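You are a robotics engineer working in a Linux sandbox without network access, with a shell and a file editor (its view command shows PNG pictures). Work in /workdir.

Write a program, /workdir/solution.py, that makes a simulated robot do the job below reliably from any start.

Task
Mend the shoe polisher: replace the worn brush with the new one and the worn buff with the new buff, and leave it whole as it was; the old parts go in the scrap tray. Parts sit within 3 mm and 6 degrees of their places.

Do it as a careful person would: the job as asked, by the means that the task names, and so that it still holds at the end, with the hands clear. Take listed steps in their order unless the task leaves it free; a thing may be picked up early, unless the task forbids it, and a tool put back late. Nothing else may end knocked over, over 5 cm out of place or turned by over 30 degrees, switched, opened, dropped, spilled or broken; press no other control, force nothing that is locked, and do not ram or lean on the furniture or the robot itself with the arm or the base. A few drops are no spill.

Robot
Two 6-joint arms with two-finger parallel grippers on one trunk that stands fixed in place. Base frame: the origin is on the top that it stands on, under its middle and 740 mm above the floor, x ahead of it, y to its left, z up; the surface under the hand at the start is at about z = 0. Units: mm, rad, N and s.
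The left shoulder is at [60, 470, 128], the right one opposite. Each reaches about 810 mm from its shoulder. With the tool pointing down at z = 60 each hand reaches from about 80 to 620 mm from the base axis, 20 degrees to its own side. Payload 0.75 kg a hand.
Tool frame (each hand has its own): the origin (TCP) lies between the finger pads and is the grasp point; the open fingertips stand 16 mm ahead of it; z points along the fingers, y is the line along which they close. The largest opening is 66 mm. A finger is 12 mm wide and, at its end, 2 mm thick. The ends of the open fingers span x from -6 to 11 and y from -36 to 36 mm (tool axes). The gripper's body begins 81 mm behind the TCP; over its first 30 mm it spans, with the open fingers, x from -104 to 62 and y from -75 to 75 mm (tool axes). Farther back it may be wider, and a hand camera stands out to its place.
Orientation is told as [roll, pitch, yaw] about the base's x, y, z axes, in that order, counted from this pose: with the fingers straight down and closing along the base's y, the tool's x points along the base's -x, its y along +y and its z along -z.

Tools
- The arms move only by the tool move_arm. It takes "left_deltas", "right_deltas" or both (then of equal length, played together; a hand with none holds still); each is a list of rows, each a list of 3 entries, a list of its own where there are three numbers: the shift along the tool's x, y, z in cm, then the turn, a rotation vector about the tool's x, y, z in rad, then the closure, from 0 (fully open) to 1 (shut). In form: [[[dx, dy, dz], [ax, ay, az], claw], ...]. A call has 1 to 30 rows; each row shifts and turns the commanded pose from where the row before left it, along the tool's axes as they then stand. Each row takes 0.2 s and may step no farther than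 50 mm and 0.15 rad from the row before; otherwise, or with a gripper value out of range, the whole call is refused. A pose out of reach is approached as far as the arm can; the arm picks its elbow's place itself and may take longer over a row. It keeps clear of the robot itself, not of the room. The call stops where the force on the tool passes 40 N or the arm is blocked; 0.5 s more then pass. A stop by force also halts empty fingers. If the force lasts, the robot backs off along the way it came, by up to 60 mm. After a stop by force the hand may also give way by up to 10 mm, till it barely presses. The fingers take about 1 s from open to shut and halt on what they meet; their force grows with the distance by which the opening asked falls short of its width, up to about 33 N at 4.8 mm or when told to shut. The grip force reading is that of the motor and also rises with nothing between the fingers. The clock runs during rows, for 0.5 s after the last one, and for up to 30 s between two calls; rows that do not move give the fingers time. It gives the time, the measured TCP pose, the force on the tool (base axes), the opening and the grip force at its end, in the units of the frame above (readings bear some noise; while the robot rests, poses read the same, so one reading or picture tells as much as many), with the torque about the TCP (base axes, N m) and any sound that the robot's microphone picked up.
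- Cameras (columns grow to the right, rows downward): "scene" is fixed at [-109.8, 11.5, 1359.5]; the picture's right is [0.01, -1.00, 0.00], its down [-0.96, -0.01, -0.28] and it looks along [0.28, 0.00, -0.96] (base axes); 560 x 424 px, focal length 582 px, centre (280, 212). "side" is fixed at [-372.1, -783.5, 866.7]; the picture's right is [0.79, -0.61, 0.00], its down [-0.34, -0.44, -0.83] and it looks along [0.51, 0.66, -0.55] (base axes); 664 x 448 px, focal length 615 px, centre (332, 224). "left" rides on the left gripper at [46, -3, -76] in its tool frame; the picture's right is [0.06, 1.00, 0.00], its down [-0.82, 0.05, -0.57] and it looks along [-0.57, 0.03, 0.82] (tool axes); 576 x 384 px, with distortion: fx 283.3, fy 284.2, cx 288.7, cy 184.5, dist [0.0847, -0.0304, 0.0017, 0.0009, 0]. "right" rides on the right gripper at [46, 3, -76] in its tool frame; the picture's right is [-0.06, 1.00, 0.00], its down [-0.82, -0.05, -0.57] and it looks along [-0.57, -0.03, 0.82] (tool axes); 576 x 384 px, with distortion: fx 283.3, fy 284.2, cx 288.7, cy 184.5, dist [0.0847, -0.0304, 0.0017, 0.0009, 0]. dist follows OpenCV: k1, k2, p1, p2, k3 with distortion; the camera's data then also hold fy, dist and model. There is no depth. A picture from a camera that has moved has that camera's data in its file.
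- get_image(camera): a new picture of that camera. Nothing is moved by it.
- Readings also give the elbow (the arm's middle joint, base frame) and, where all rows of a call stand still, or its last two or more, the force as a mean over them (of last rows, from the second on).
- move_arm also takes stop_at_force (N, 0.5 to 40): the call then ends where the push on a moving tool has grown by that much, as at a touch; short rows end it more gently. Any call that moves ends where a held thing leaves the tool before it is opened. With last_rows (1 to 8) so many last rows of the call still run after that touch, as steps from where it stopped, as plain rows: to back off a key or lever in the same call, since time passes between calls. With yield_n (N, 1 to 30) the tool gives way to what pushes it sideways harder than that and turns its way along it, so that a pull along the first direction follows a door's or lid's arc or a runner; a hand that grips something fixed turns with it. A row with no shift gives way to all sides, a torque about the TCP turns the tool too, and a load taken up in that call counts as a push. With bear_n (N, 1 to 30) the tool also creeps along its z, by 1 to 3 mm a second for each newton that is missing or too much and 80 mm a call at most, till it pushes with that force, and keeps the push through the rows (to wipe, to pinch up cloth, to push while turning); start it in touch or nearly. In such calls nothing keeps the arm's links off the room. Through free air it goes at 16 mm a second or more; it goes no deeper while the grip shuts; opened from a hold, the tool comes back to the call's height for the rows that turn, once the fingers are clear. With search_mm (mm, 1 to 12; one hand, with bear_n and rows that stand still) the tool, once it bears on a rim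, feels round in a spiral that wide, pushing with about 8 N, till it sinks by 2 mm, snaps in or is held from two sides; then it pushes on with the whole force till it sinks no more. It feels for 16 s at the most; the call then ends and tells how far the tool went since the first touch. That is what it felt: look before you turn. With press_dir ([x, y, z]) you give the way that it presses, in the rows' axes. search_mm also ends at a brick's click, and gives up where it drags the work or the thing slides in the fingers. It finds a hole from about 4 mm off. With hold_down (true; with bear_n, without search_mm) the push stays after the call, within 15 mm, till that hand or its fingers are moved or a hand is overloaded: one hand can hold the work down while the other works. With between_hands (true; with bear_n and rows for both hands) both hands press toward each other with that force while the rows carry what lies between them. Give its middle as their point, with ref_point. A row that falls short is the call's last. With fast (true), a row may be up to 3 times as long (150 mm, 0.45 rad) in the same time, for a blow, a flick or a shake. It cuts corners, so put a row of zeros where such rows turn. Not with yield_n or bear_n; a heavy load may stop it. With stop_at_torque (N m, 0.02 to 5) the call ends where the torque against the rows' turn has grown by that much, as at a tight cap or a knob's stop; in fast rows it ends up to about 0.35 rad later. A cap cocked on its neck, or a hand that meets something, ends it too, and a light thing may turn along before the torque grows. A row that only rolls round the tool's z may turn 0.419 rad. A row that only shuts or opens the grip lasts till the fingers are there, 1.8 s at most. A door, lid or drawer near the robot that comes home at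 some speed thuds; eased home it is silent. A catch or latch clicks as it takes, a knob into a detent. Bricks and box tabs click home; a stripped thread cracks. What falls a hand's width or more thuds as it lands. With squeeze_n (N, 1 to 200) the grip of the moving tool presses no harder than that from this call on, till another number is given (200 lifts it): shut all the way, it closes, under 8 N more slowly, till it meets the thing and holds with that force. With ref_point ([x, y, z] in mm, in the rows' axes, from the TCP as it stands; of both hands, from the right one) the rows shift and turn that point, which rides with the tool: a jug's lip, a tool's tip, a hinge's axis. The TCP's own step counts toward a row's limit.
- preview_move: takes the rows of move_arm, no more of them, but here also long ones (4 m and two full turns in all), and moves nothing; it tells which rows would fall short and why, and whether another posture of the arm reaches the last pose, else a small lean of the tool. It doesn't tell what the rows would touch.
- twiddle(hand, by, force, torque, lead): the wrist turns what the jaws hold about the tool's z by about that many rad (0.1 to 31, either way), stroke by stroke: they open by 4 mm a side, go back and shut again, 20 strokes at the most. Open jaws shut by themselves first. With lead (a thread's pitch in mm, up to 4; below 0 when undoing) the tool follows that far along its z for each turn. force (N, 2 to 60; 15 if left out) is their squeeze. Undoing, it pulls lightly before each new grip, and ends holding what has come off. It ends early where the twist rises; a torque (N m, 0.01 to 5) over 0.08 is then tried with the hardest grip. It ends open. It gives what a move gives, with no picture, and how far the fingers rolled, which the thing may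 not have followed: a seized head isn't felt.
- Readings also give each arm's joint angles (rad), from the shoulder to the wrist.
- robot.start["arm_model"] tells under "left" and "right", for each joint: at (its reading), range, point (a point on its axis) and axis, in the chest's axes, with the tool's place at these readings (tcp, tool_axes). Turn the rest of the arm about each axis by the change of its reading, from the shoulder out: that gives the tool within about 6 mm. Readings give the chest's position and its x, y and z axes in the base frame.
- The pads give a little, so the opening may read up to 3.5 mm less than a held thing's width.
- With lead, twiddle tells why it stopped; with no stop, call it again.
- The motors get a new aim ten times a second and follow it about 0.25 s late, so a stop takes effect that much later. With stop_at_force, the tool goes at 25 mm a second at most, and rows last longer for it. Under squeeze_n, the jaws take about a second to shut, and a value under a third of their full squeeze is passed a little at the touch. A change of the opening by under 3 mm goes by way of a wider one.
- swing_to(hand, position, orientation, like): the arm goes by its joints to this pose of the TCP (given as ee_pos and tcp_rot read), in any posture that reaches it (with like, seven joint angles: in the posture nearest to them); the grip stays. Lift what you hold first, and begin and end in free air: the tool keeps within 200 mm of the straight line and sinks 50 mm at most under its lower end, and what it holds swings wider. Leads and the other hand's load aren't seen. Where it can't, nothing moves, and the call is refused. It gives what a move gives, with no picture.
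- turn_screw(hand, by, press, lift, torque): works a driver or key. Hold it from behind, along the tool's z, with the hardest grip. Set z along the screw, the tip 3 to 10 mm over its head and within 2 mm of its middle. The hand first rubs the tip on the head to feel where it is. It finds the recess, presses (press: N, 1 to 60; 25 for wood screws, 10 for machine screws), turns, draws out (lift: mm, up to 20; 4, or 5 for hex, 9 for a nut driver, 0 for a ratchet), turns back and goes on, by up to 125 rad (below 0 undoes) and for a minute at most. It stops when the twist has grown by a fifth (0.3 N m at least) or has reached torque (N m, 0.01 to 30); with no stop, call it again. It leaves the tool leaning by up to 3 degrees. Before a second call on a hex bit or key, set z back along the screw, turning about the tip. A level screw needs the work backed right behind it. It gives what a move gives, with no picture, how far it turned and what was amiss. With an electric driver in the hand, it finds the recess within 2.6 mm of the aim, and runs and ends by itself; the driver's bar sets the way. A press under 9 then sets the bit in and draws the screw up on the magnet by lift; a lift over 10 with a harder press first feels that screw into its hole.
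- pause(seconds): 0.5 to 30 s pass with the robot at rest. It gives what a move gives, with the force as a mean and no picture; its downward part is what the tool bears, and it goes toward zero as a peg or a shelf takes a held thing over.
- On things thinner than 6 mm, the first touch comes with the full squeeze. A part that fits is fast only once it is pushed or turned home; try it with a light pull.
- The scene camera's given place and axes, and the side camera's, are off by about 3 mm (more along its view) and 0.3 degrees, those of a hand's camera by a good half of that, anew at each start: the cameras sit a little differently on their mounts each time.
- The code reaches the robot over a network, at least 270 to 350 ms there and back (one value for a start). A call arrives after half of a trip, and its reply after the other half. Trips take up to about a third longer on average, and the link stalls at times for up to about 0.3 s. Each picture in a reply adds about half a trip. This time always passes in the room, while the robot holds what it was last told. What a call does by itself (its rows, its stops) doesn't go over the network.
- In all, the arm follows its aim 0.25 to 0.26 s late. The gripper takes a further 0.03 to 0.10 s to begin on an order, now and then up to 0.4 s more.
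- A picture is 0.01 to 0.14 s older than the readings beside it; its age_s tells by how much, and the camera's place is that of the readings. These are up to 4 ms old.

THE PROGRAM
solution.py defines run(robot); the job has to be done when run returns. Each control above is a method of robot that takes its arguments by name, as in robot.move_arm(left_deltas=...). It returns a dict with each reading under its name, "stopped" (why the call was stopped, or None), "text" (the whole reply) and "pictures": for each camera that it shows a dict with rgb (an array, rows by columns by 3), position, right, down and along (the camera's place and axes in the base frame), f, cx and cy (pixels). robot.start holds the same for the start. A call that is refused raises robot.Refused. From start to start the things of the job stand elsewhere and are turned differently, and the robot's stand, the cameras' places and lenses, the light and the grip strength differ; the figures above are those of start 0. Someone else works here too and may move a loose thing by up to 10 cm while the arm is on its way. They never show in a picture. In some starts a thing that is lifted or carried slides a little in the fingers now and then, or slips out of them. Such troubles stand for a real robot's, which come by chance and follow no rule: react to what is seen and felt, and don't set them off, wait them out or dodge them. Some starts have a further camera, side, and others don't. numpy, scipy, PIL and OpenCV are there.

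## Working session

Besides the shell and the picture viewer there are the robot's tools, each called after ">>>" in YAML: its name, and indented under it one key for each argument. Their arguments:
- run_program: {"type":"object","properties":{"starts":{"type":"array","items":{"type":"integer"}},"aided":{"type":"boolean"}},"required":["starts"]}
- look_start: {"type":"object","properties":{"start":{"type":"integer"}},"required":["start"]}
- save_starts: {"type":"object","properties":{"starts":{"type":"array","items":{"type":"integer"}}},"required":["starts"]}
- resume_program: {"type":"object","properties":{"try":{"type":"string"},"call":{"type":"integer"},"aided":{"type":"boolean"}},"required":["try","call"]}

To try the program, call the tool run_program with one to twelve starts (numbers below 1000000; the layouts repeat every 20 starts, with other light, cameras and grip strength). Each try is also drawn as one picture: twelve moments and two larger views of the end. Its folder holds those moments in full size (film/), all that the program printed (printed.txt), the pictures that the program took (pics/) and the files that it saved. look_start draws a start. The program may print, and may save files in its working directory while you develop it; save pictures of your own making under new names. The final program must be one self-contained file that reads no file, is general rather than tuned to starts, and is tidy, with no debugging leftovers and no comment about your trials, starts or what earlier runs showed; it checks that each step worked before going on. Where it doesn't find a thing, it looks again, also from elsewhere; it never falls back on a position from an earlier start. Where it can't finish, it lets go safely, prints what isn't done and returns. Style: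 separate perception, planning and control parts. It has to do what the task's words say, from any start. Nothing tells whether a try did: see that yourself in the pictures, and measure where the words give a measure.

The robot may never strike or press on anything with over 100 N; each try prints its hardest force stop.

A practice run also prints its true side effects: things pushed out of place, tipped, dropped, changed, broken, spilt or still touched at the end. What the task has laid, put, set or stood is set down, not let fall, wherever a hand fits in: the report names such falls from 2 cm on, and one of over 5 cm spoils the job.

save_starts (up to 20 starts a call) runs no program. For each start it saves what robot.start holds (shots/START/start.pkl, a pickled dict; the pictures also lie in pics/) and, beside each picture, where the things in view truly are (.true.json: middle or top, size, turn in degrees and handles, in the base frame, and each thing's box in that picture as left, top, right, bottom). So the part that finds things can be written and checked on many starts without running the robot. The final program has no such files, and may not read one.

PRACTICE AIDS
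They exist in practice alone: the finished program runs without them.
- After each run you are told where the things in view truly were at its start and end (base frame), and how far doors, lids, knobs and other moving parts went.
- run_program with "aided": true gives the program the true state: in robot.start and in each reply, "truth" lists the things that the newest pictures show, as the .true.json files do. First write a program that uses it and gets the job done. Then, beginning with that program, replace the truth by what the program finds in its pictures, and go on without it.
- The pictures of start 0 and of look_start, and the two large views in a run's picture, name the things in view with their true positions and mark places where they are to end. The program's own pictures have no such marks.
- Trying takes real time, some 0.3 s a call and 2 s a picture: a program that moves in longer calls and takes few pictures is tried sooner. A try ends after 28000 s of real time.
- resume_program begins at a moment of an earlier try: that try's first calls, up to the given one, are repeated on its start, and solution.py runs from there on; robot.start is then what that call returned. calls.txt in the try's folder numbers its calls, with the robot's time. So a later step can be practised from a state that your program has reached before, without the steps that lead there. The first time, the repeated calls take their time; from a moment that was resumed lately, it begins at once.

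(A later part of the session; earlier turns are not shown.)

View /workdir/v/a.png

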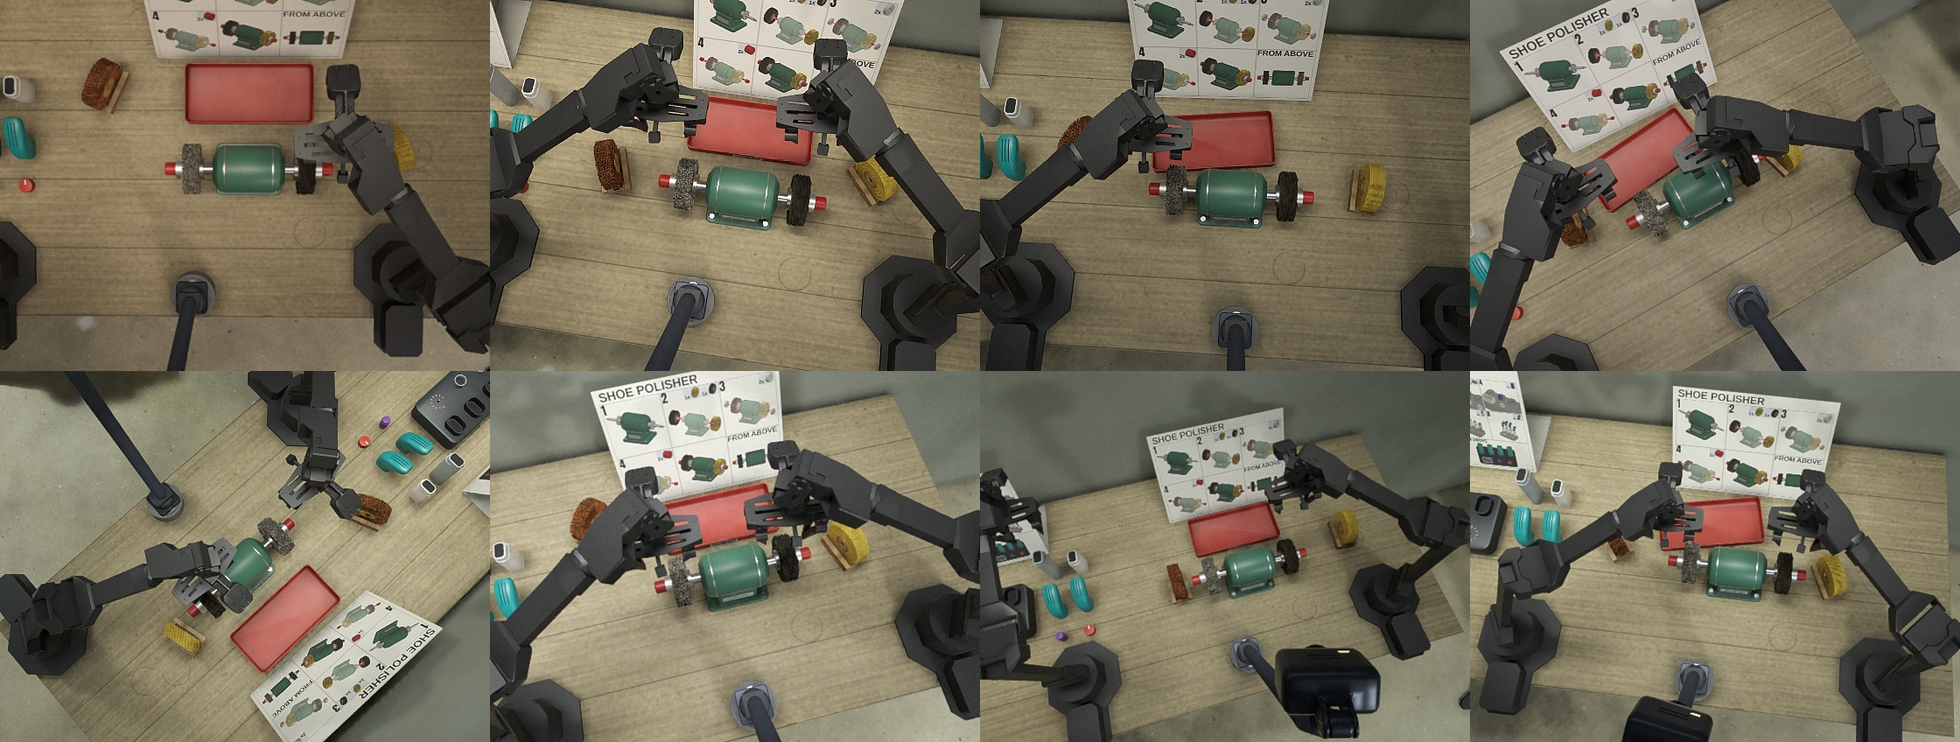

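View /workdir/v/b.png

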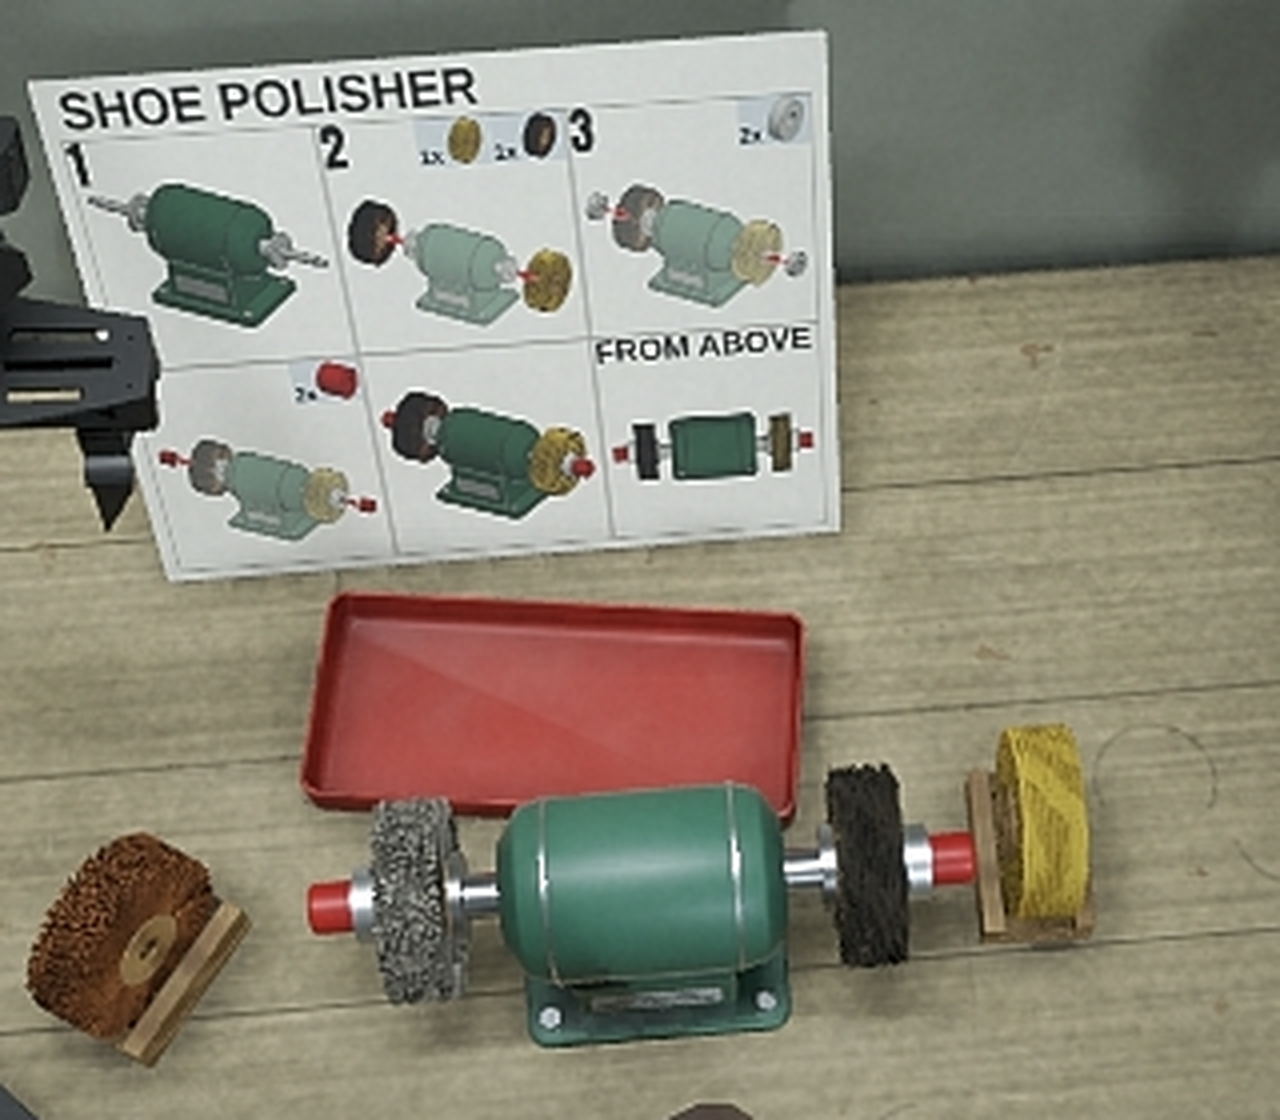

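```bash
cd /workdir; mkdir -p dev; cat > dev/base.py <<'EOF'
import numpy as np, pickle, os, time
from scipy.spatial.transform import Rotation as Rot
R0=np.diag([-1.,1.,-1.])
def rpy2R(r): return Rot.from_euler('xyz',r).as_matrix()@R0
def R2rpy(R): return Rot.from_matrix(R@R0).as_euler('xyz')
def unit(v): v=np.asarray(v,float); return v/np.linalg.norm(v)
def frame(z,x):
    z=unit(z); x=np.asarray(x,float); x=unit(x-z*(x@z)); return np.column_stack([x,np.cross(z,x),z])
np.set_printoptions(precision=2,suppress=True,linewidth=160)
LOG=[]
class Arm:
    def __init__(s,robot,name):
        s.robot=robot; s.name=name; s.take(robot.start); s.cp=s.p.copy(); s.cR=s.R.copy(); s.claw=0.
    def take(s,r):
        n=s.name; s.r=r
        s.p=np.array(r[n+'_ee_pos']); s.R=rpy2R(r[n+'_tcp_rot']); s.q=np.array(r[n+'_joint angles'])
        s.f=np.array(r[n+'_contact_force']); s.w=r[n+'_grip_width']
    def rows(s,p,R,step=40,rstep=0.12,claw=None):
        if claw is not None: s.claw=claw
        p=np.asarray(p,float)
        rv=Rot.from_matrix(s.cR.T@R).as_rotvec(); d=p-s.cp
        n=int(max(1,np.ceil(np.linalg.norm(d)/step),np.ceil(np.linalg.norm(rv)/rstep)))
        out=[]; Rk=s.cR
        for k in range(n):
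            out.append([(Rk.T@d/n/10).tolist(),(rv/n).tolist(),s.claw]); Rk=Rk@Rot.from_rotvec(rv/n).as_matrix()
        s.cp=p.copy(); s.cR=R.copy()
        return out
    def go(s,p,R=None,step=40,rstep=0.12,claw=None,hold=0,tag='',**kw):
        rows=s.rows(p,s.cR if R is None else R,step,rstep,claw)+[[[0,0,0],[0,0,0],s.claw]]*hold
        for i in range(0,len(rows),30):
            r=s.robot.move_arm(**{s.name+'_deltas':rows[i:i+30]},**kw); s.take(r)
            if r['stopped']: break
        s.show(tag); return r
    def show(s,tag=''):
        r=s.r
        print(tag,s.name,'t',r['time'],'cmd',s.cp,'err',s.p-s.cp,'rot',np.degrees(Rot.from_matrix(s.R@s.cR.T).as_rotvec()),'F',s.f,'w',s.w,'g',r[s.name+'_gripper_force'],'q',s.q,'STOP '+str(r['stopped']) if r['stopped'] else '', r.get('sound',''))
def snap(robot,cam,tag=''):
    r=robot.get_image(camera=cam); r=dict(r); r['tag']=tag; LOG.append(r); return r
def dump(): pickle.dump(LOG,open('log.pkl','wb'))
EOF
cat > dev/e1.py <<'EOF'
def run(robot):
    print(os.getcwd(), os.path.exists('/workdir/dev'))
    A=Arm(robot,'right')
    r=A.go(A.cp,hold=1); print(r['text']); print(r.keys(), r['pictures'].keys())
    for i in range(3): A.go(A.cp,hold=1)
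    A.go(A.cp+[0,-100,0]); A.go(A.cp,hold=2); A.go(A.cp+[0,0,-50]); A.go(A.cp+[0,0,50]);A.go(A.cp+[50,0,0]);A.go(A.cp+[-50,0,0])
    r=snap(robot,'right'); print(r['text'], r.keys())
    # leaflet
    A.go([380,-60,260],rpy2R([0,-0.3,0])); snap(robot,'right')
    A.go([380,80,300],rpy2R([0,-0.3,0])) if False else None
    A.go([235,-160,230],rpy2R([0,0,0])); A.go([200,-140,170]); snap(robot,'right')
    A.go([235,-160,200],frame([0,0.5,-0.866],[0,-1,0]));snap(robot,'right')
    A.go([235,-160,130],frame([0,0.5,-0.866],[0,-1,0]));snap(robot,'right'); snap(robot,'scene'); snap(robot,'side')
    A.go([235,-160,230]); A.go([235,-160,230],rpy2R([0,0,0]))
    B=Arm(robot,'left')
    B.go([200,200,170],rpy2R([0,0,0])); snap(robot,'left')
    B.go([235,210,200],frame([0,-0.5,-0.866],[0,1,0]));snap(robot,'left')
    B.go([235,210,130],frame([0,-0.5,-0.866],[0,1,0]));snap(robot,'left')
    B.go([235,210,250]);B.go([370,100,300],rpy2R([0,-0.3,0])); snap(robot,'left')
    dump()
EOF
cat dev/base.py dev/e1.py > solution.py
```

```text
(no output)
```

>>> run_program:
  starts: [0]
  aided: true

```text
start 0: the program ran to its end; ended at 47 s after 33 calls; force stops 0; side effects: none; picture: runs/002_start0/film.png
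truly, at the start (base frame, mm): new brush middle [403.0, 326.0, 63.0], turned 5.0 degrees; shaft spacer middle [235.0, 170.0, 95.0], turned 90.0 degrees; new buff middle [274.0, -289.0, 63.0], turned 31.0 degrees; shaft spacer middle [235.0, -120.0, 95.0], turned -90.0 degrees; end cap middle [235.0, 190.0, 95.0], turned 90.0 degrees; end cap middle [235.0, -140.0, 95.0], turned 90.0 degrees; worn brush middle [235.0, 144.0, 95.0], turned 90.0 degrees; worn buff middle [235.0, -94.0, 95.0], turned -90.0 degrees; scrap tray top [405.0, 25.0, 4.0], turned -90.0 degrees; scrap tray middle [405.0, 25.0, 15.0], turned -90.0 degrees; wheel cradle middle [403.0, 326.0, 13.0], turned -85.0 degrees; wheel cradle middle [274.0, -289.0, 13.0], turned -59.0 degrees; leaflet middle [584.0, 25.0, 133.0], turned -90.0 degrees; shoe nozzle middle [301.0, 535.0, 43.0], turned -90.0 degrees; short air tube middle [410.0, 535.0, 45.0], turned -90.0 degrees
truly, at the end (base frame, mm): new brush middle [403.0, 326.0, 63.0], turned 5.0 degrees; shaft spacer middle [235.0, 170.0, 95.0], turned 90.0 degrees; new buff middle [274.0, -289.0, 63.0], turned 31.0 degrees; shaft spacer middle [235.0, -120.0, 95.0], turned -90.0 degrees; end cap middle [235.0, 190.0, 95.0], turned 90.0 degrees; end cap middle [235.0, -140.0, 95.0], turned 90.0 degrees; worn brush middle [235.0, 144.0, 95.0], turned 90.0 degrees; worn buff middle [235.0, -94.0, 95.0], turned -90.0 degrees; scrap tray top [405.0, 25.0, 4.0], turned -90.0 degrees; wheel cradle middle [274.0, -289.0, 13.0], turned -59.0 degrees; scrap tray middle [405.0, 25.0, 15.0], turned -90.0 degrees; leaflet middle [584.0, 25.0, 133.0], turned -90.0 degrees; wheel cradle middle [403.0, 326.0, 13.0], turned -85.0 degrees
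.0 g 0.1 q [0.95 0.09 0.   1.4  0.   1.68 0.94]  
 right t 10.5 cmd [ 280.4 -165.9  296.8] err [-3.8 -0.2 -1.2] rot [0.17 0.   0.11] F [-3.3 -3.6 -3.8] w 66.0 g 0.1 q [0.95 0.09 0.   1.23 0.   1.84 0.94]  
 right t 11.8 cmd [ 330.4 -165.9  296.8] err [-1.2 -1.  -1.8] rot [ 0.17  0.12 -0.12] F [-4.3 -4.3 -4.1] w 66.0 g 0.1 q [0.84 0.21 0.   1.06 0.   1.88 0.84]  
 right t 13.0 cmd [ 280.4 -165.9  296.8] err [ 2.4 -0.2 -2.7] rot [-0.    0.23  0.23] F [2.9 5.3 4.5] w 66.0 g 0.1 q [0.94 0.1  0.   1.22 0.   1.84 0.93]  
taken dict_keys(['stopped', 'text', 'taken', 'truth', 'pictures', 'tag'])
 right t 15.5 cmd [380. -60. 260.] err [-1.3 -4.2 -1.7] rot [-0.22  0.57 -0.18] F [-2.7 -5.4 -2.4] w 66.0 g 0.0 q [ 1.    0.5   0.    0.78 -0.25  1.71  0.95]  
 right t 17.9 cmd [ 235. -160.  230.] err [ 4.8  1.7 -0.9] rot [-0.11 -0.29  0.23] F [2.4 3.6 1.4] w 66.0 g 0.1 q [ 1.05  0.    0.    1.57 -0.    1.57  1.04]  
 right t 19.2 cmd [ 200. -140.  170.] err [ 2.8 -0.4  8.3] rot [ 0.8  -0.17  0.17] F [0.4 0.1 1.9] w 66.0 g 0.1 q [1.16 0.   0.   1.74 0.   1.39 1.16]  
 right t 23.4 cmd [ 235. -160.  200.] err [-0.1  1.8 -0.6] rot [0.19 0.   0.13] F [2.1 3.9 1.4] w 66.0 g 0.0 q [ 0.88 -0.26  0.    2.04  0.4   0.98 -0.85]  
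 right t 25.1 cmd [ 235. -160.  130.] err [-1.9  1.   6.6] rot [ 0.83 -0.24  0.33] F [0.4 0.  1.6] w 66.0 g 0.0 q [ 0.88 -0.2   0.    2.2   0.49  0.77 -0.99]  
 right t 28.3 cmd [ 235. -160.  230.] err [-1.7 -3.5 -8.2] rot [-0.09  0.6   0.58] F [ 0.  -0.8 -2.3] w 66.0 g 0.0 q [ 0.87 -0.28  0.    1.98  0.39  1.07 -0.83]  
 right t 31.9 cmd [ 235. -160.  230.] err [-1.3 -2.9  0.9] rot [ 0.23 -0.11  0.8 ] F [-2.2 -4.6 -2.2] w 66.0 g 0.1 q [ 1.06 -0.02  0.    1.59  0.    1.57  1.04]  
 left t 33.9 cmd [200. 200. 170.] err [3.2 0.  0.1] rot [ 0.29  0.11 -0.  ] F [ 2.1 -3.6  0.4] w 66.0 g 0.1 q [ 1.08 -0.15  0.    1.94  0.    1.36  1.08]  
 left t 38.3 cmd [235. 210. 200.] err [-0.6 -1.6 -0.2] rot [-0.08 -0.35  0.02] F [ 1.5 -2.8  0.3] w 66.0 g 0.0 q [ 0.75 -0.39  0.    2.14  0.43  1.05 -0.98]  
 left t 40.1 cmd [235. 210. 130.] err [-0.2 -1.   3.2] rot [-0.6  -0.69 -0.41] F [ 0.1 -0.7  2. ] w 66.0 g 0.0 q [ 0.74 -0.31  0.    2.32  0.53  0.82 -1.14]  
 left t 42.2 cmd [235. 210. 250.] err [-1.1  2.1 -7.3] rot [0.09 0.25 0.13] F [ 0.5  0.3 -3.5] w 66.0 g 0.0 q [ 0.74 -0.41  0.    2.02  0.41  1.2  -0.92]  
 left t 46.0 cmd [370. 100. 300.] err [-1.1  2.1  0.9] rot [ 0.27  0.17 -0.09] F [-3.5  6.7 -4.3] w 66.0 g 0.0 q [ 0.97  0.38  0.    0.83 -0.25  1.76  0.9 ]
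```

```bash
cd /workdir; ls -R runs/002_start0 | head -60; head -60 runs/002_start0/printed.txt; head -20 runs/002_start0/calls.txt
```

```text
runs/002_start0:
calls.txt
film
film.png
log.pkl
pics
printed.txt
solution.py

runs/002_start0/film:
00_0s.png
01_6s.png
02_12s.png
03_12s.png
04_18s.png
05_23s.png
06_26s.png
07_32s.png
08_38s.png
09_38s.png
10_46s.png
11_47s.png

runs/002_start0/pics:
000_left.json
000_left.png
000_right.json
000_right.png
000_scene.json
000_scene.png
000_side.json
000_side.png
013_right.json
013_right.png
015_right.json
015_right.png
019_right.json
019_right.png
022_right.json
022_right.png
024_right.json
024_right.png
025_scene.json
025_scene.png
026_side.json
026_side.png
031_left.json
031_left.png
034_left.json
034_left.png
036_left.json
036_left.png
040_left.json
040_left.png
/workdir/runs/002_start0 True
 right t 1.1 cmd [280.4 -65.9 296.8] err [-0.6 -1.2  1.2] rot [-0.29  0.23  0.  ] F [-3.8 -7.5 -5.2] w 66.0 g 0.0 q [1.07 0.5  0.   0.6  0.   2.07 1.06]  
time: 1.1
left_ee_pos: [298.1, 192.4, 298.4]
left_tcp_rot: [0.012, 0.011, -0.002]
left_contact_force: [0.3, -1.8, 1.0]
left_mean force: [1.07, -1.22, 1.19]
left_moment: [-0.01, 0.04, 0.02]
left_grip_width: 66.0
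left_gripper_force: 0.2
left_joint angles: [0.862, 0.063, 0.0, 1.257, 0.0, 1.84, 0.859]
left_elbow: [111.0, 410.1, 424.1]
right_ee_pos: [279.8, -67.1, 298.0]
right_tcp_rot: [-0.024, 0.014, 0.007]
right_contact_force: [-3.8, -7.5, -5.2]
right_mean force: [-3.44, -6.72, -5.12]
right_moment: [0.06, -0.01, -0.01]
right_grip_width: 66.0
right_gripper_force: 0.0
right_joint angles: [1.072, 0.503, 0.0, 0.6, 0.002, 2.066, 1.063]
right_elbow: [153.9, -297.1, 362.0]
right joints allow a turn about the tool's z of: [1.92, -4.014]
chest position: [0.0, -0.2, 128.0]
chest axes: [[1.0, 0.0, 0.0], [0.0, 1.0, 0.0], [0.0, 0.0, 1.0]]
dict_keys(['stopped', 'text', 'time', 'left_ee_pos', 'left_tcp_rot', 'left_contact_force', 'left_mean force', 'left_moment', 'left_grip_width', 'left_gripper_force', 'left_joint angles', 'left_elbow', 'right_ee_pos', 'right_tcp_rot', 'right_contact_force', 'right_mean force', 'right_moment', 'right_grip_width', 'right_gripper_force', 'right_joint angles', 'right_elbow', "right joints allow a turn about the tool's z of", 'chest position', 'chest axes', 'truth', 'pictures']) dict_keys([])
 right t 2.4 cmd [280.4 -65.9 296.8] err [-0.6 -1.2  1.3] rot [-0.29  0.23  0.  ] F [-3.8 -7.  -4.2] w 66.0 g 0.0 q [1.07 0.5  0.   0.6  0.   2.07 1.06]  
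 right t 3.6 cmd [280.4 -65.9 296.8] err [-0.5 -1.1  1.4] rot [-0.17  0.23  0.  ] F [-3.5 -4.9 -4.5] w 66.0 g 0.1 q [1.07 0.5  0.   0.6  0.   2.07 1.06]  
 right t 4.9 cmd [280.4 -65.9 296.8] err [-0.5 -1.1  1.5] rot [-0.23  0.11  0.  ] F [-4.1 -5.2 -4.8] w 66.0 g 0.1 q [1.07 0.5  0.   0.6  0.   2.07 1.06]  
 right t 6.5 cmd [ 280.4 -165.9  296.8] err [-0.3  4.9  0.5] rot [-0.23  0.34 -0.11] F [3.3 5.3 3.6] w 66.0 g 0.1 q [0.95 0.12 0.   1.19 0.   1.86 0.95]  
 right t 8.0 cmd [ 280.4 -165.9  296.8] err [-0.4  4.7  0.4] rot [-0.12  0.23 -0.11] F [3.1 4.7 2.7] w 66.0 g 0.0 q [0.95 0.12 0.   1.19 0.   1.86 0.95]  
 right t 9.2 cmd [ 280.4 -165.9  246.8] err [-0.5  4.5 -0.6] rot [-0.12  0.23  0.12] F [3.4 5.3 1.1] w 66.0 g 0.1 q [0.95 0.09 0.   1.4  0.   1.68 0.94]  
 right t 10.5 cmd [ 280.4 -165.9  296.8] err [-3.8 -0.2 -1.2] rot [0.17 0.   0.11] F [-3.3 -3.6 -3.8] w 66.0 g 0.1 q [0.95 0.09 0.   1.23 0.   1.84 0.94]  
 right t 11.8 cmd [ 330.4 -165.9  296.8] err [-1.2 -1.  -1.8] rot [ 0.17  0.12 -0.12] F [-4.3 -4.3 -4.1] w 66.0 g 0.1 q [0.84 0.21 0.   1.06 0.   1.88 0.84]  
 right t 13.0 cmd [ 280.4 -165.9  296.8] err [ 2.4 -0.2 -2.7] rot [-0.    0.23  0.23] F [2.9 5.3 4.5] w 66.0 g 0.1 q [0.94 0.1  0.   1.22 0.   1.84 0.93]  
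taken dict_keys(['stopped', 'text', 'taken', 'truth', 'pictures', 'tag'])
 right t 15.5 cmd [380. -60. 260.] err [-1.3 -4.2 -1.7] rot [-0.22  0.57 -0.18] F [-2.7 -5.4 -2.4] w 66.0 g 0.0 q [ 1.    0.5   0.    0.78 -0.25  1.71  0.95]  
 right t 17.9 cmd [ 235. -160.  230.] err [ 4.8  1.7 -0.9] rot [-0.11 -0.29  0.23] F [2.4 3.6 1.4] w 66.0 g 0.1 q [ 1.05  0.    0.    1.57 -0.    1.57  1.04]  
 right t 19.2 cmd [ 200. -140.  170.] err [ 2.8 -0.4  8.3] rot [ 0.8  -0.17  0.17] F [0.4 0.1 1.9] w 66.0 g 0.1 q [1.16 0.   0.   1.74 0.   1.39 1.16]  
 right t 23.4 cmd [ 235. -160.  200.] err [-0.1  1.8 -0.6] rot [0.19 0.   0.13] F [2.1 3.9 1.4] w 66.0 g 0.0 q [ 0.88 -0.26  0.    2.04  0.4   0.98 -0.85]  
 right t 25.1 cmd [ 235. -160.  130.] err [-1.9  1.   6.6] rot [ 0.83 -0.24  0.33] F [0.4 0.  1.6] w 66.0 g 0.0 q [ 0.88 -0.2   0.    2.2   0.49  0.77 -0.99]  
 right t 28.3 cmd [ 235. -160.  230.] err [-1.7 -3.5 -8.2] rot [-0.09  0.6   0.58] F [ 0.  -0.8 -2.3] w 66.0 g 0.0 q [ 0.87 -0.28  0.    1.98  0.39  1.07 -0.83]  
 right t 31.9 cmd [ 235. -160.  230.] err [-1.3 -2.9  0.9] rot [ 0.23 -0.11  0.8 ] F [-2.2 -4.6 -2.2] w 66.0 g 0.1 q [ 1.06 -0.02  0.    1.59  0.    1.57  1.04]  
 left t 33.9 cmd [200. 200. 170.] err [3.2 0.  0.1] rot [ 0.29  0.11 -0.  ] F [ 2.1 -3.6  0.4] w 66.0 g 0.1 q [ 1.08 -0.15  0.    1.94  0.    1.36  1.08]  
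 left t 38.3 cmd [235. 210. 200.] err [-0.6 -1.6 -0.2] rot [-0.08 -0.35  0.02] F [ 1.5 -2.8  0.3] w 66.0 g 0.0 q [ 0.75 -0.39  0.    2.14  0.43  1.05 -0.98]  
 left t 40.1 cmd [235. 210. 130.] err [-0.2 -1.   3.2] rot [-0.6  -0.69 -0.41] F [ 0.1 -0.7  2. ] w 66.0 g 0.0 q [ 0.74 -0.31  0.    2.32  0.53  0.82 -1.14]  
 left t 42.2 cmd [235. 210. 250.] err [-1.1  2.1 -7.3] rot [0.09 0.25 0.13] F [ 0.5  0.3 -3.5] w 66.0 g 0.0 q [ 0.74 -0.41  0.    2.02  0.41  1.2  -0.92]  
 left t 46.0 cmd [370. 100. 300.] err [-1.1  2.1  0.9] rot [ 0.27  0.17 -0.09] F [-3.5  6.7 -4.3] w 66.0 g 0.0 q [ 0.97  0.38  0.    0.83 -0.25  1.76  0.9 ]  
1 1.1 s move_arm
2 2.4 s move_arm
3 3.6 s move_arm
4 4.9 s move_arm
5 6.5 s move_arm
6 8.0 s move_arm
7 9.2 s move_arm
8 10.5 s move_arm
9 11.8 s move_arm
10 13.0 s move_arm
11 13.4 s get_image
12 15.5 s move_arm
13 15.9 s get_image
14 17.9 s move_arm
15 19.2 s move_arm
16 19.6 s get_image
17 23.4 s move_arm
18 23.7 s get_image
19 25.1 s move_arm
20 25.5 s get_image
```

```bash
cd /workdir; cat > dev/mont.py <<'EOF'
import sys
from PIL import Image, ImageDraw
def mont(files,out,cols=3,scale=1.0,crop=None):
    ims=[Image.open(f).convert('RGB') for f in files]
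    if crop: ims=[i.crop(crop) for i in ims]
    ims=[i.resize((int(i.width*scale),int(i.height*scale)),Image.LANCZOS) for i in ims]
    W=max(i.width for i in ims);H=max(i.height for i in ims); cols=min(cols,len(ims)); rows=(len(ims)+cols-1)//cols
    m=Image.new('RGB',(W*cols,H*rows))
    for k,(i,f) in enumerate(zip(ims,files)):
        ImageDraw.Draw(i).text((2,2),f.split('/')[-1][:-4],fill=(255,255,0)); m.paste(i,((k%cols)*W,(k//cols)*H))
    m.save(out)
if __name__=='__main__':
    mont(sys.argv[3:],'/workdir/v/a.png',int(sys.argv[1]),float(sys.argv[2]))
EOF
cd runs/002_start0/pics; python3 /workdir/dev/mont.py 3 1 015_right.png 019_right.png 022_right.png 024_right.png 031_left.png 034_left.png 036_left.png 040_left.png 026_side.png
```

```text
(no output)
```

View /workdir/v/a.png

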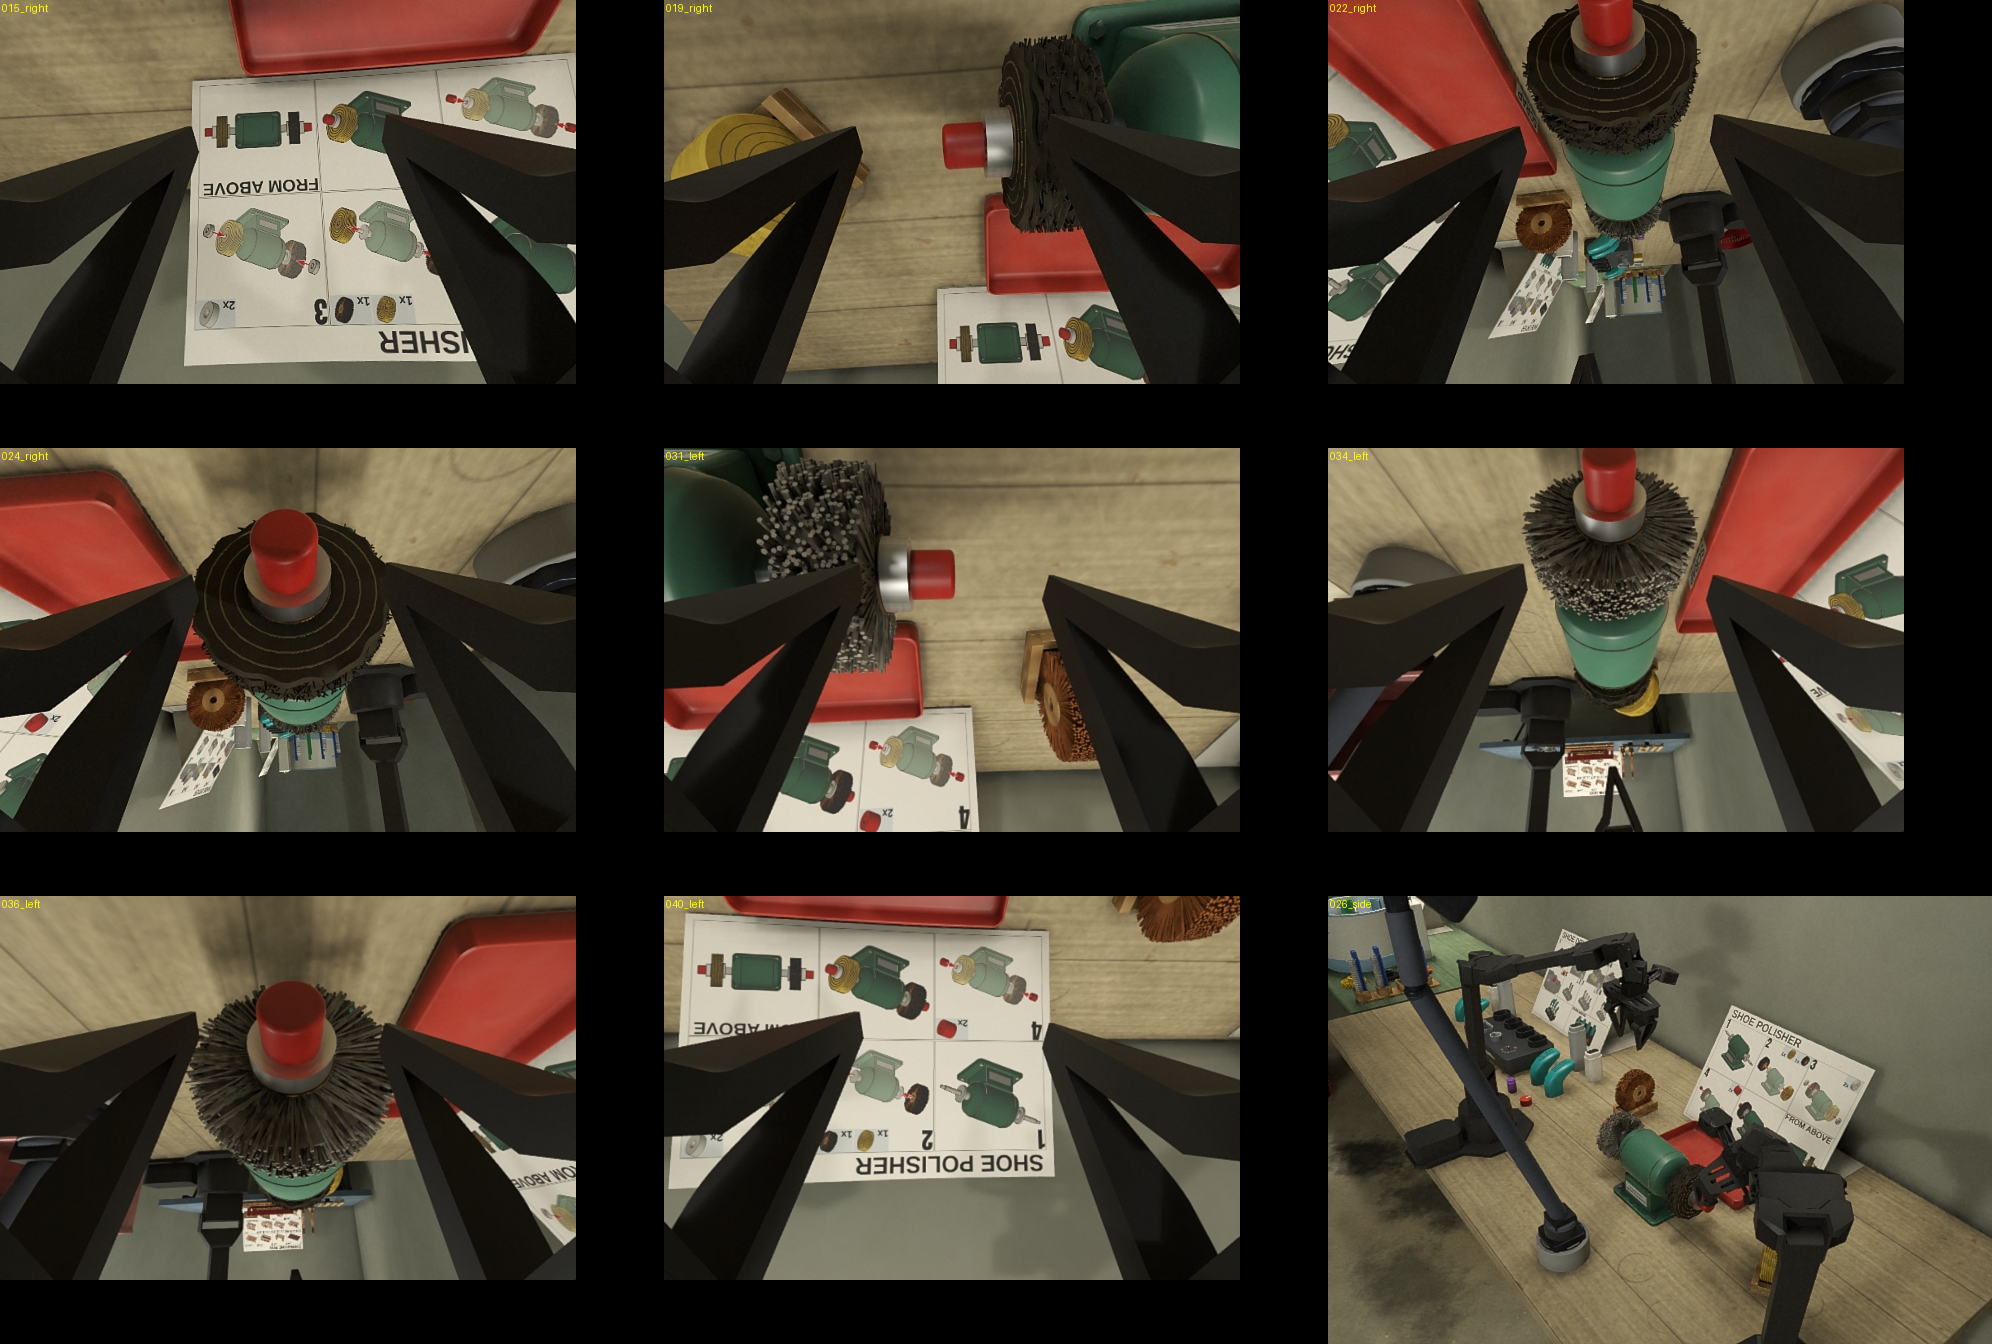

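```bash
cd /workdir/runs/002_start0/pics; python3 -c "
from PIL import Image
a=Image.open('040_left.png').crop((260,140,400,260)).rotate(180).resize((700,600),Image.BICUBIC)
b=Image.open('019_right.png').crop((260,85,400,205)).resize((700,600),Image.BICUBIC)
c=Image.open('015_right.png').crop((190,180,400,330)).rotate(180).resize((700,500),Image.BICUBIC)
d=Image.open('031_left.png').crop((180,70,320,170)).resize((700,500),Image.BICUBIC)
m=Image.new('RGB',(1400,1100));m.paste(a,(0,0));m.paste(b,(700,0));m.paste(c,(0,600));m.paste(d,(700,600));m.save('/workdir/v/a.png')"; cat 019_right.json; python3 -c "
import pickle
L=pickle.load(open('../log.pkl','rb'))
print({k:v for k,v in L[2].items() if k not in('pictures',)}); print({k:v for k,v in L[2]['pictures']['right'].items() if k!='rgb'})"
```

```text
{"position": [155.9, -138.8, 253.6], "right": [0.0578, 0.9982, 0.015], "down": [0.8141, -0.0558, 0.5781], "along": [0.5779, -0.0212, -0.8159], "f": 283.3, "cx": 288.7, "cy": 184.5, "fy": 284.2, "dist": [0.0847, -0.0304, 0.0017, 0.0009, 0], "model": "radial", "age_s": 0.039}{'stopped': None, 'text': 'taken', 'taken': '', 'truth': [{'name': 'new brush', 'centre': [403.0, 326.0, 63.0], 'size': [109.0, 109.0, 36.0], 'yaw': 5.0, 'tilt': 90, 'foot_top_z': [8.0, 117.0]}, {'name': 'shaft spacer', 'centre': [235.0, 170.0, 95.0], 'size': [42.0, 42.0, 14.0], 'yaw': 90.0, 'tilt': 90, 'foot_top_z': [74.0, 116.0]}, {'name': 'new buff', 'centre': [274.0, -289.0, 63.0], 'size': [109.0, 109.0, 36.0], 'yaw': 31.0, 'tilt': 90, 'foot_top_z': [8.0, 117.0]}, {'name': 'shaft spacer', 'centre': [235.0, -120.0, 95.0], 'size': [42.0, 42.0, 14.0], 'yaw': -90.0, 'tilt': 90, 'foot_top_z': [74.0, 116.0]}, {'name': 'end cap', 'centre': [235.0, 190.0, 95.0], 'size': [28.0, 28.0, 24.0], 'yaw': 90.0, 'tilt': 90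, 'foot_top_z': [81.0, 109.0]}, {'name': 'end cap', 'centre': [235.0, -140.0, 95.0], 'size': [28.0, 28.0, 24.0], 'yaw': 90.0, 'tilt': 90, 'foot_top_z': [81.0, 109.0]}, {'name': 'worn brush', 'centre': [235.0, 144.0, 95.0], 'size': [109.0, 109.0, 36.0], 'yaw': 90.0, 'tilt': 90, 'foot_top_z': [40.0, 149.0]}, {'name': 'worn buff', 'centre': [235.0, -94.0, 95.0], 'size': [109.0, 109.0, 36.0], 'yaw': -90.0, 'tilt': 90, 'foot_top_z': [40.0, 149.0]}, {'name': 'scrap tray', 'top': [405.0, 25.0, 4.0], 'size': [284.0, 129.0], 'yaw': -90.0}, {'name': 'wheel cradle', 'centre': [274.0, -289.0, 13.0], 'size': [64.0, 100.0, 26.0], 'yaw': -59.0, 'tilt': 0, 'foot_top_z': [0.0, 26.0]}, {'name': 'scrap tray', 'centre': [405.0, 25.0, 15.0], 'size': [290.0, 135.0, 30.0], 'yaw': -90.0, 'tilt': 0, 'foot_top_z': [0.0, 30.0]}, {'name': 'wheel cradle', 'centre': [403.0, 326.0, 13.0], 'size': [64.0, 100.0, 26.0], 'yaw': -85.0, 'tilt': 0, 'foot_top_z': [0.0, 26.0]}, {'name': 'leaflet', 'centre': [584.0, 25.0, 133.0], 'size': [420.0, 193.0, 265.0], 'yaw': -90.0, 'tilt': 0, 'foot_top_z': [0.0, 265.0]}, {'name': 'shoe nozzle', 'centre': [301.0, 535.0, 43.0], 'size': [43.0, 91.0, 85.0], 'yaw': -90.0, 'tilt': 0, 'foot_top_z': [0.0, 85.0]}, {'name': 'short air tube', 'centre': [410.0, 535.0, 45.0], 'size': [34.0, 48.0, 89.0], 'yaw': -90.0, 'tilt': 0, 'foot_top_z': [0.0, 89.0]}], 'tag': ''}
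{'position': array([ 155.9, -138.8,  253.6]), 'right': array([0.0578, 0.9982, 0.015 ]), 'down': array([ 0.8141, -0.0558,  0.5781]), 'along': array([ 0.5779, -0.0212, -0.8159]), 'f': 283.3, 'cx': 288.7, 'cy': 184.5, 'fy': 284.2, 'dist': array([ 0.0847, -0.0304,  0.0017,  0.0009,  0.    ]), 'model': 'radial', 'age_s': 0.039}
```

View /workdir/v/a.png

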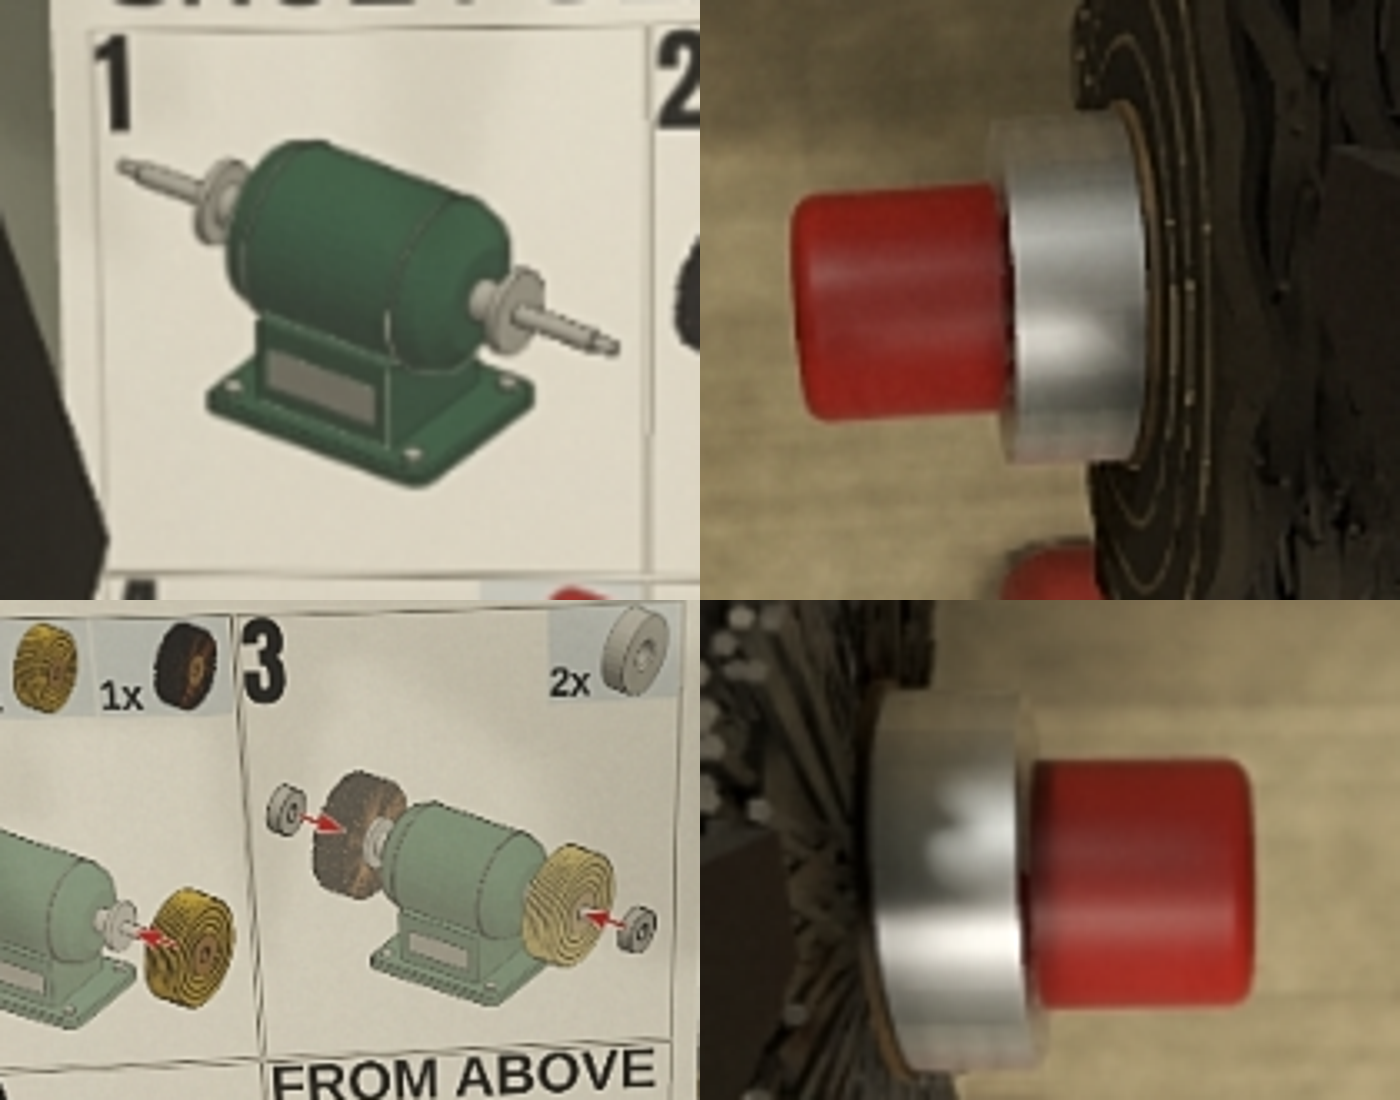

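```bash
cd /workdir; cat > dev/base.py <<'EOF'
import numpy as np, pickle, os, time
from scipy.spatial.transform import Rotation as Rot
R0=np.diag([-1.,1.,-1.])
def rpy2R(r): return Rot.from_euler('xyz',r).as_matrix()@R0
def R2rpy(R): return Rot.from_matrix(R@R0).as_euler('xyz')
def unit(v): v=np.asarray(v,float); return v/np.linalg.norm(v)
def rotv(v): return Rot.from_rotvec(v).as_matrix()
def logR(R): return Rot.from_matrix(R).as_rotvec()
def frame(z,x):
    z=unit(z); x=np.asarray(x,float); x=unit(x-z*(x@z)); return np.column_stack([x,np.cross(z,x),z])
np.set_printoptions(precision=2,suppress=True,linewidth=200)
J6=[0,1,3,4,5,6]
class Kin:
    def __init__(s,m,chest=(0,0,128.)):
        s.at=np.array(m['at'])[J6]; s.pt=np.array(m['point'])[J6]+chest; s.ax=np.array([unit(a) for a in np.array(m['axis'])[J6]])
        s.p0=np.array(m['tcp'])+chest; s.R0=Rot.from_matrix(np.array(m['tool_axes']).T).as_matrix(); s.rng=np.array(m['range'])[J6]
    def fk(s,q,jac=False):
        R=np.eye(3); t=np.zeros(3); P=[];A=[]
        for i in range(6):
            P.append(R@s.pt[i]+t); A.append(R@s.ax[i])
            Ri=rotv(s.ax[i]*(q[i]-s.at[i])); t=t+R@(s.pt[i]-Ri@s.pt[i]); R=R@Ri
        p=R@s.p0+t; Rt=R@s.R0
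        if not jac: return p,Rt
        P=np.array(P);A=np.array(A)
        return p,Rt,np.vstack([np.cross(A,p-P).T,A.T])
    def ik(s,p,R,q):
        q=np.array(q,float)
        for it in range(60):
            p1,R1,J=s.fk(q,True); e=np.r_[p-p1,200*logR(R@R1.T)]; J[3:]*=200
            if np.linalg.norm(e)<1e-3: break
            d=np.linalg.solve(J.T@J+1.0*np.eye(6),J.T@e); q+=d/max(1,np.abs(d).max()/0.3)
        return q
LOG=[]
class Rec:
    def __init__(s,robot): s.robot=robot; s.start=robot.start; s.Refused=robot.Refused; LOG.append(('start',{},dict(robot.start)))
    def __getattr__(s,n):
        def f(**kw):
            r=getattr(s.robot,n)(**kw); LOG.append((n,kw,dict(r))); return r
        return f
class Arm:
    def __init__(s,robot,name):
        s.robot=robot; s.name=name; s.take(robot.start); s.cp=s.p.copy(); s.cR=s.R.copy(); s.claw=0.
        s.kin=Kin(robot.start['arm_model'][name])
    def take(s,r):
        n=s.name; s.r=r
        s.p=np.array(r[n+'_ee_pos']); s.R=rpy2R(r[n+'_tcp_rot']); s.q=np.array(r[n+'_joint angles'])[J6]
        s.f=np.array(r[n+'_contact_force']); s.w=r[n+'_grip_width']
    def rows(s,p,R,step=40,rstep=0.12,claw=None):
        if claw is not None: s.claw=claw
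        p=np.asarray(p,float)
        rv=logR(s.cR.T@R); d=p-s.cp
        n=int(max(1,np.ceil(np.linalg.norm(d)/step),np.ceil(np.linalg.norm(rv)/rstep)))
        out=[]; Rk=s.cR
        for k in range(n):
            out.append([(Rk.T@d/n/10).tolist(),(rv/n).tolist(),s.claw]); Rk=Rk@rotv(rv/n)
        s.cp=p.copy(); s.cR=R.copy()
        return out
    def go(s,p,R=None,step=40,rstep=0.12,claw=None,hold=0,tag='',quiet=False,**kw):
        rows=s.rows(p,s.cR if R is None else R,step,rstep,claw)+[[[0,0,0],[0,0,0],s.claw]]*hold
        for i in range(0,len(rows),30):
            r=s.robot.move_arm(**{s.name+'_deltas':rows[i:i+30]},**kw); s.take(r)
            if r['stopped']: break
        LOG[-1][2]['cmd']=(s.name,s.cp.copy(),s.cR.copy(),tag)
        if not quiet: s.show(tag)
        return r
    def show(s,tag=''):
        r=s.r; qc=s.kin.ik(s.cp,s.cR,s.q); qm=s.kin.ik(s.p,s.R,s.q)
        print(tag,s.name[0],'t',r['time'],'p',s.p.round(1),'err',(s.p-s.cp).round(1),'q',s.q,'lag',(1000*(qc-qm)).round(0),'F',s.f,'w',s.w,'g',r[s.name+'_gripper_force'],'STOP '+str(r['stopped']) if r['stopped'] else '', [l for l in r['text'].split('\n') if not l.startswith(('left','right','time','chest'))] or '')
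def snap(robot,cam,tag=''):
    r=robot.get_image(camera=cam); LOG[-1][2]['tag']=tag; return r
def dump(): pickle.dump(LOG,open('log.pkl','wb'))
EOF
cat > dev/e2.py <<'EOF'
def run(robot):
    robot=Rec(robot)
    A=Arm(robot,'right')
    A.go([235,-200,260],frame([0,0.5,-0.866],[0,-1,0]))
    q0=A.kin.ik(A.cp,A.cR,A.q)
    out=[]
    seq=[0,5,10,15,20,25,30,40,41,42,43,35,30,25,20,15,10,5,0,-10,-20,-21,-22,-10,0,10,20]
    for k in seq:
        q=q0+k/1000.; p,R=A.kin.fk(q); A.go(p,R,quiet=True)
        qm=A.kin.ik(A.p,A.R,A.q); print(k,(1000*(qm-q0)).round(1),(1000*(A.q-q0)).round(0),A.f)
    for i in range(3):
        A.go(A.cp,hold=10,quiet=True);qm=A.kin.ik(A.p,A.R,A.q); print('hold',(1000*(qm-q0)).round(1))
    dump()
EOF
cat dev/base.py dev/e2.py > solution.py
```

```text
(no output)
```

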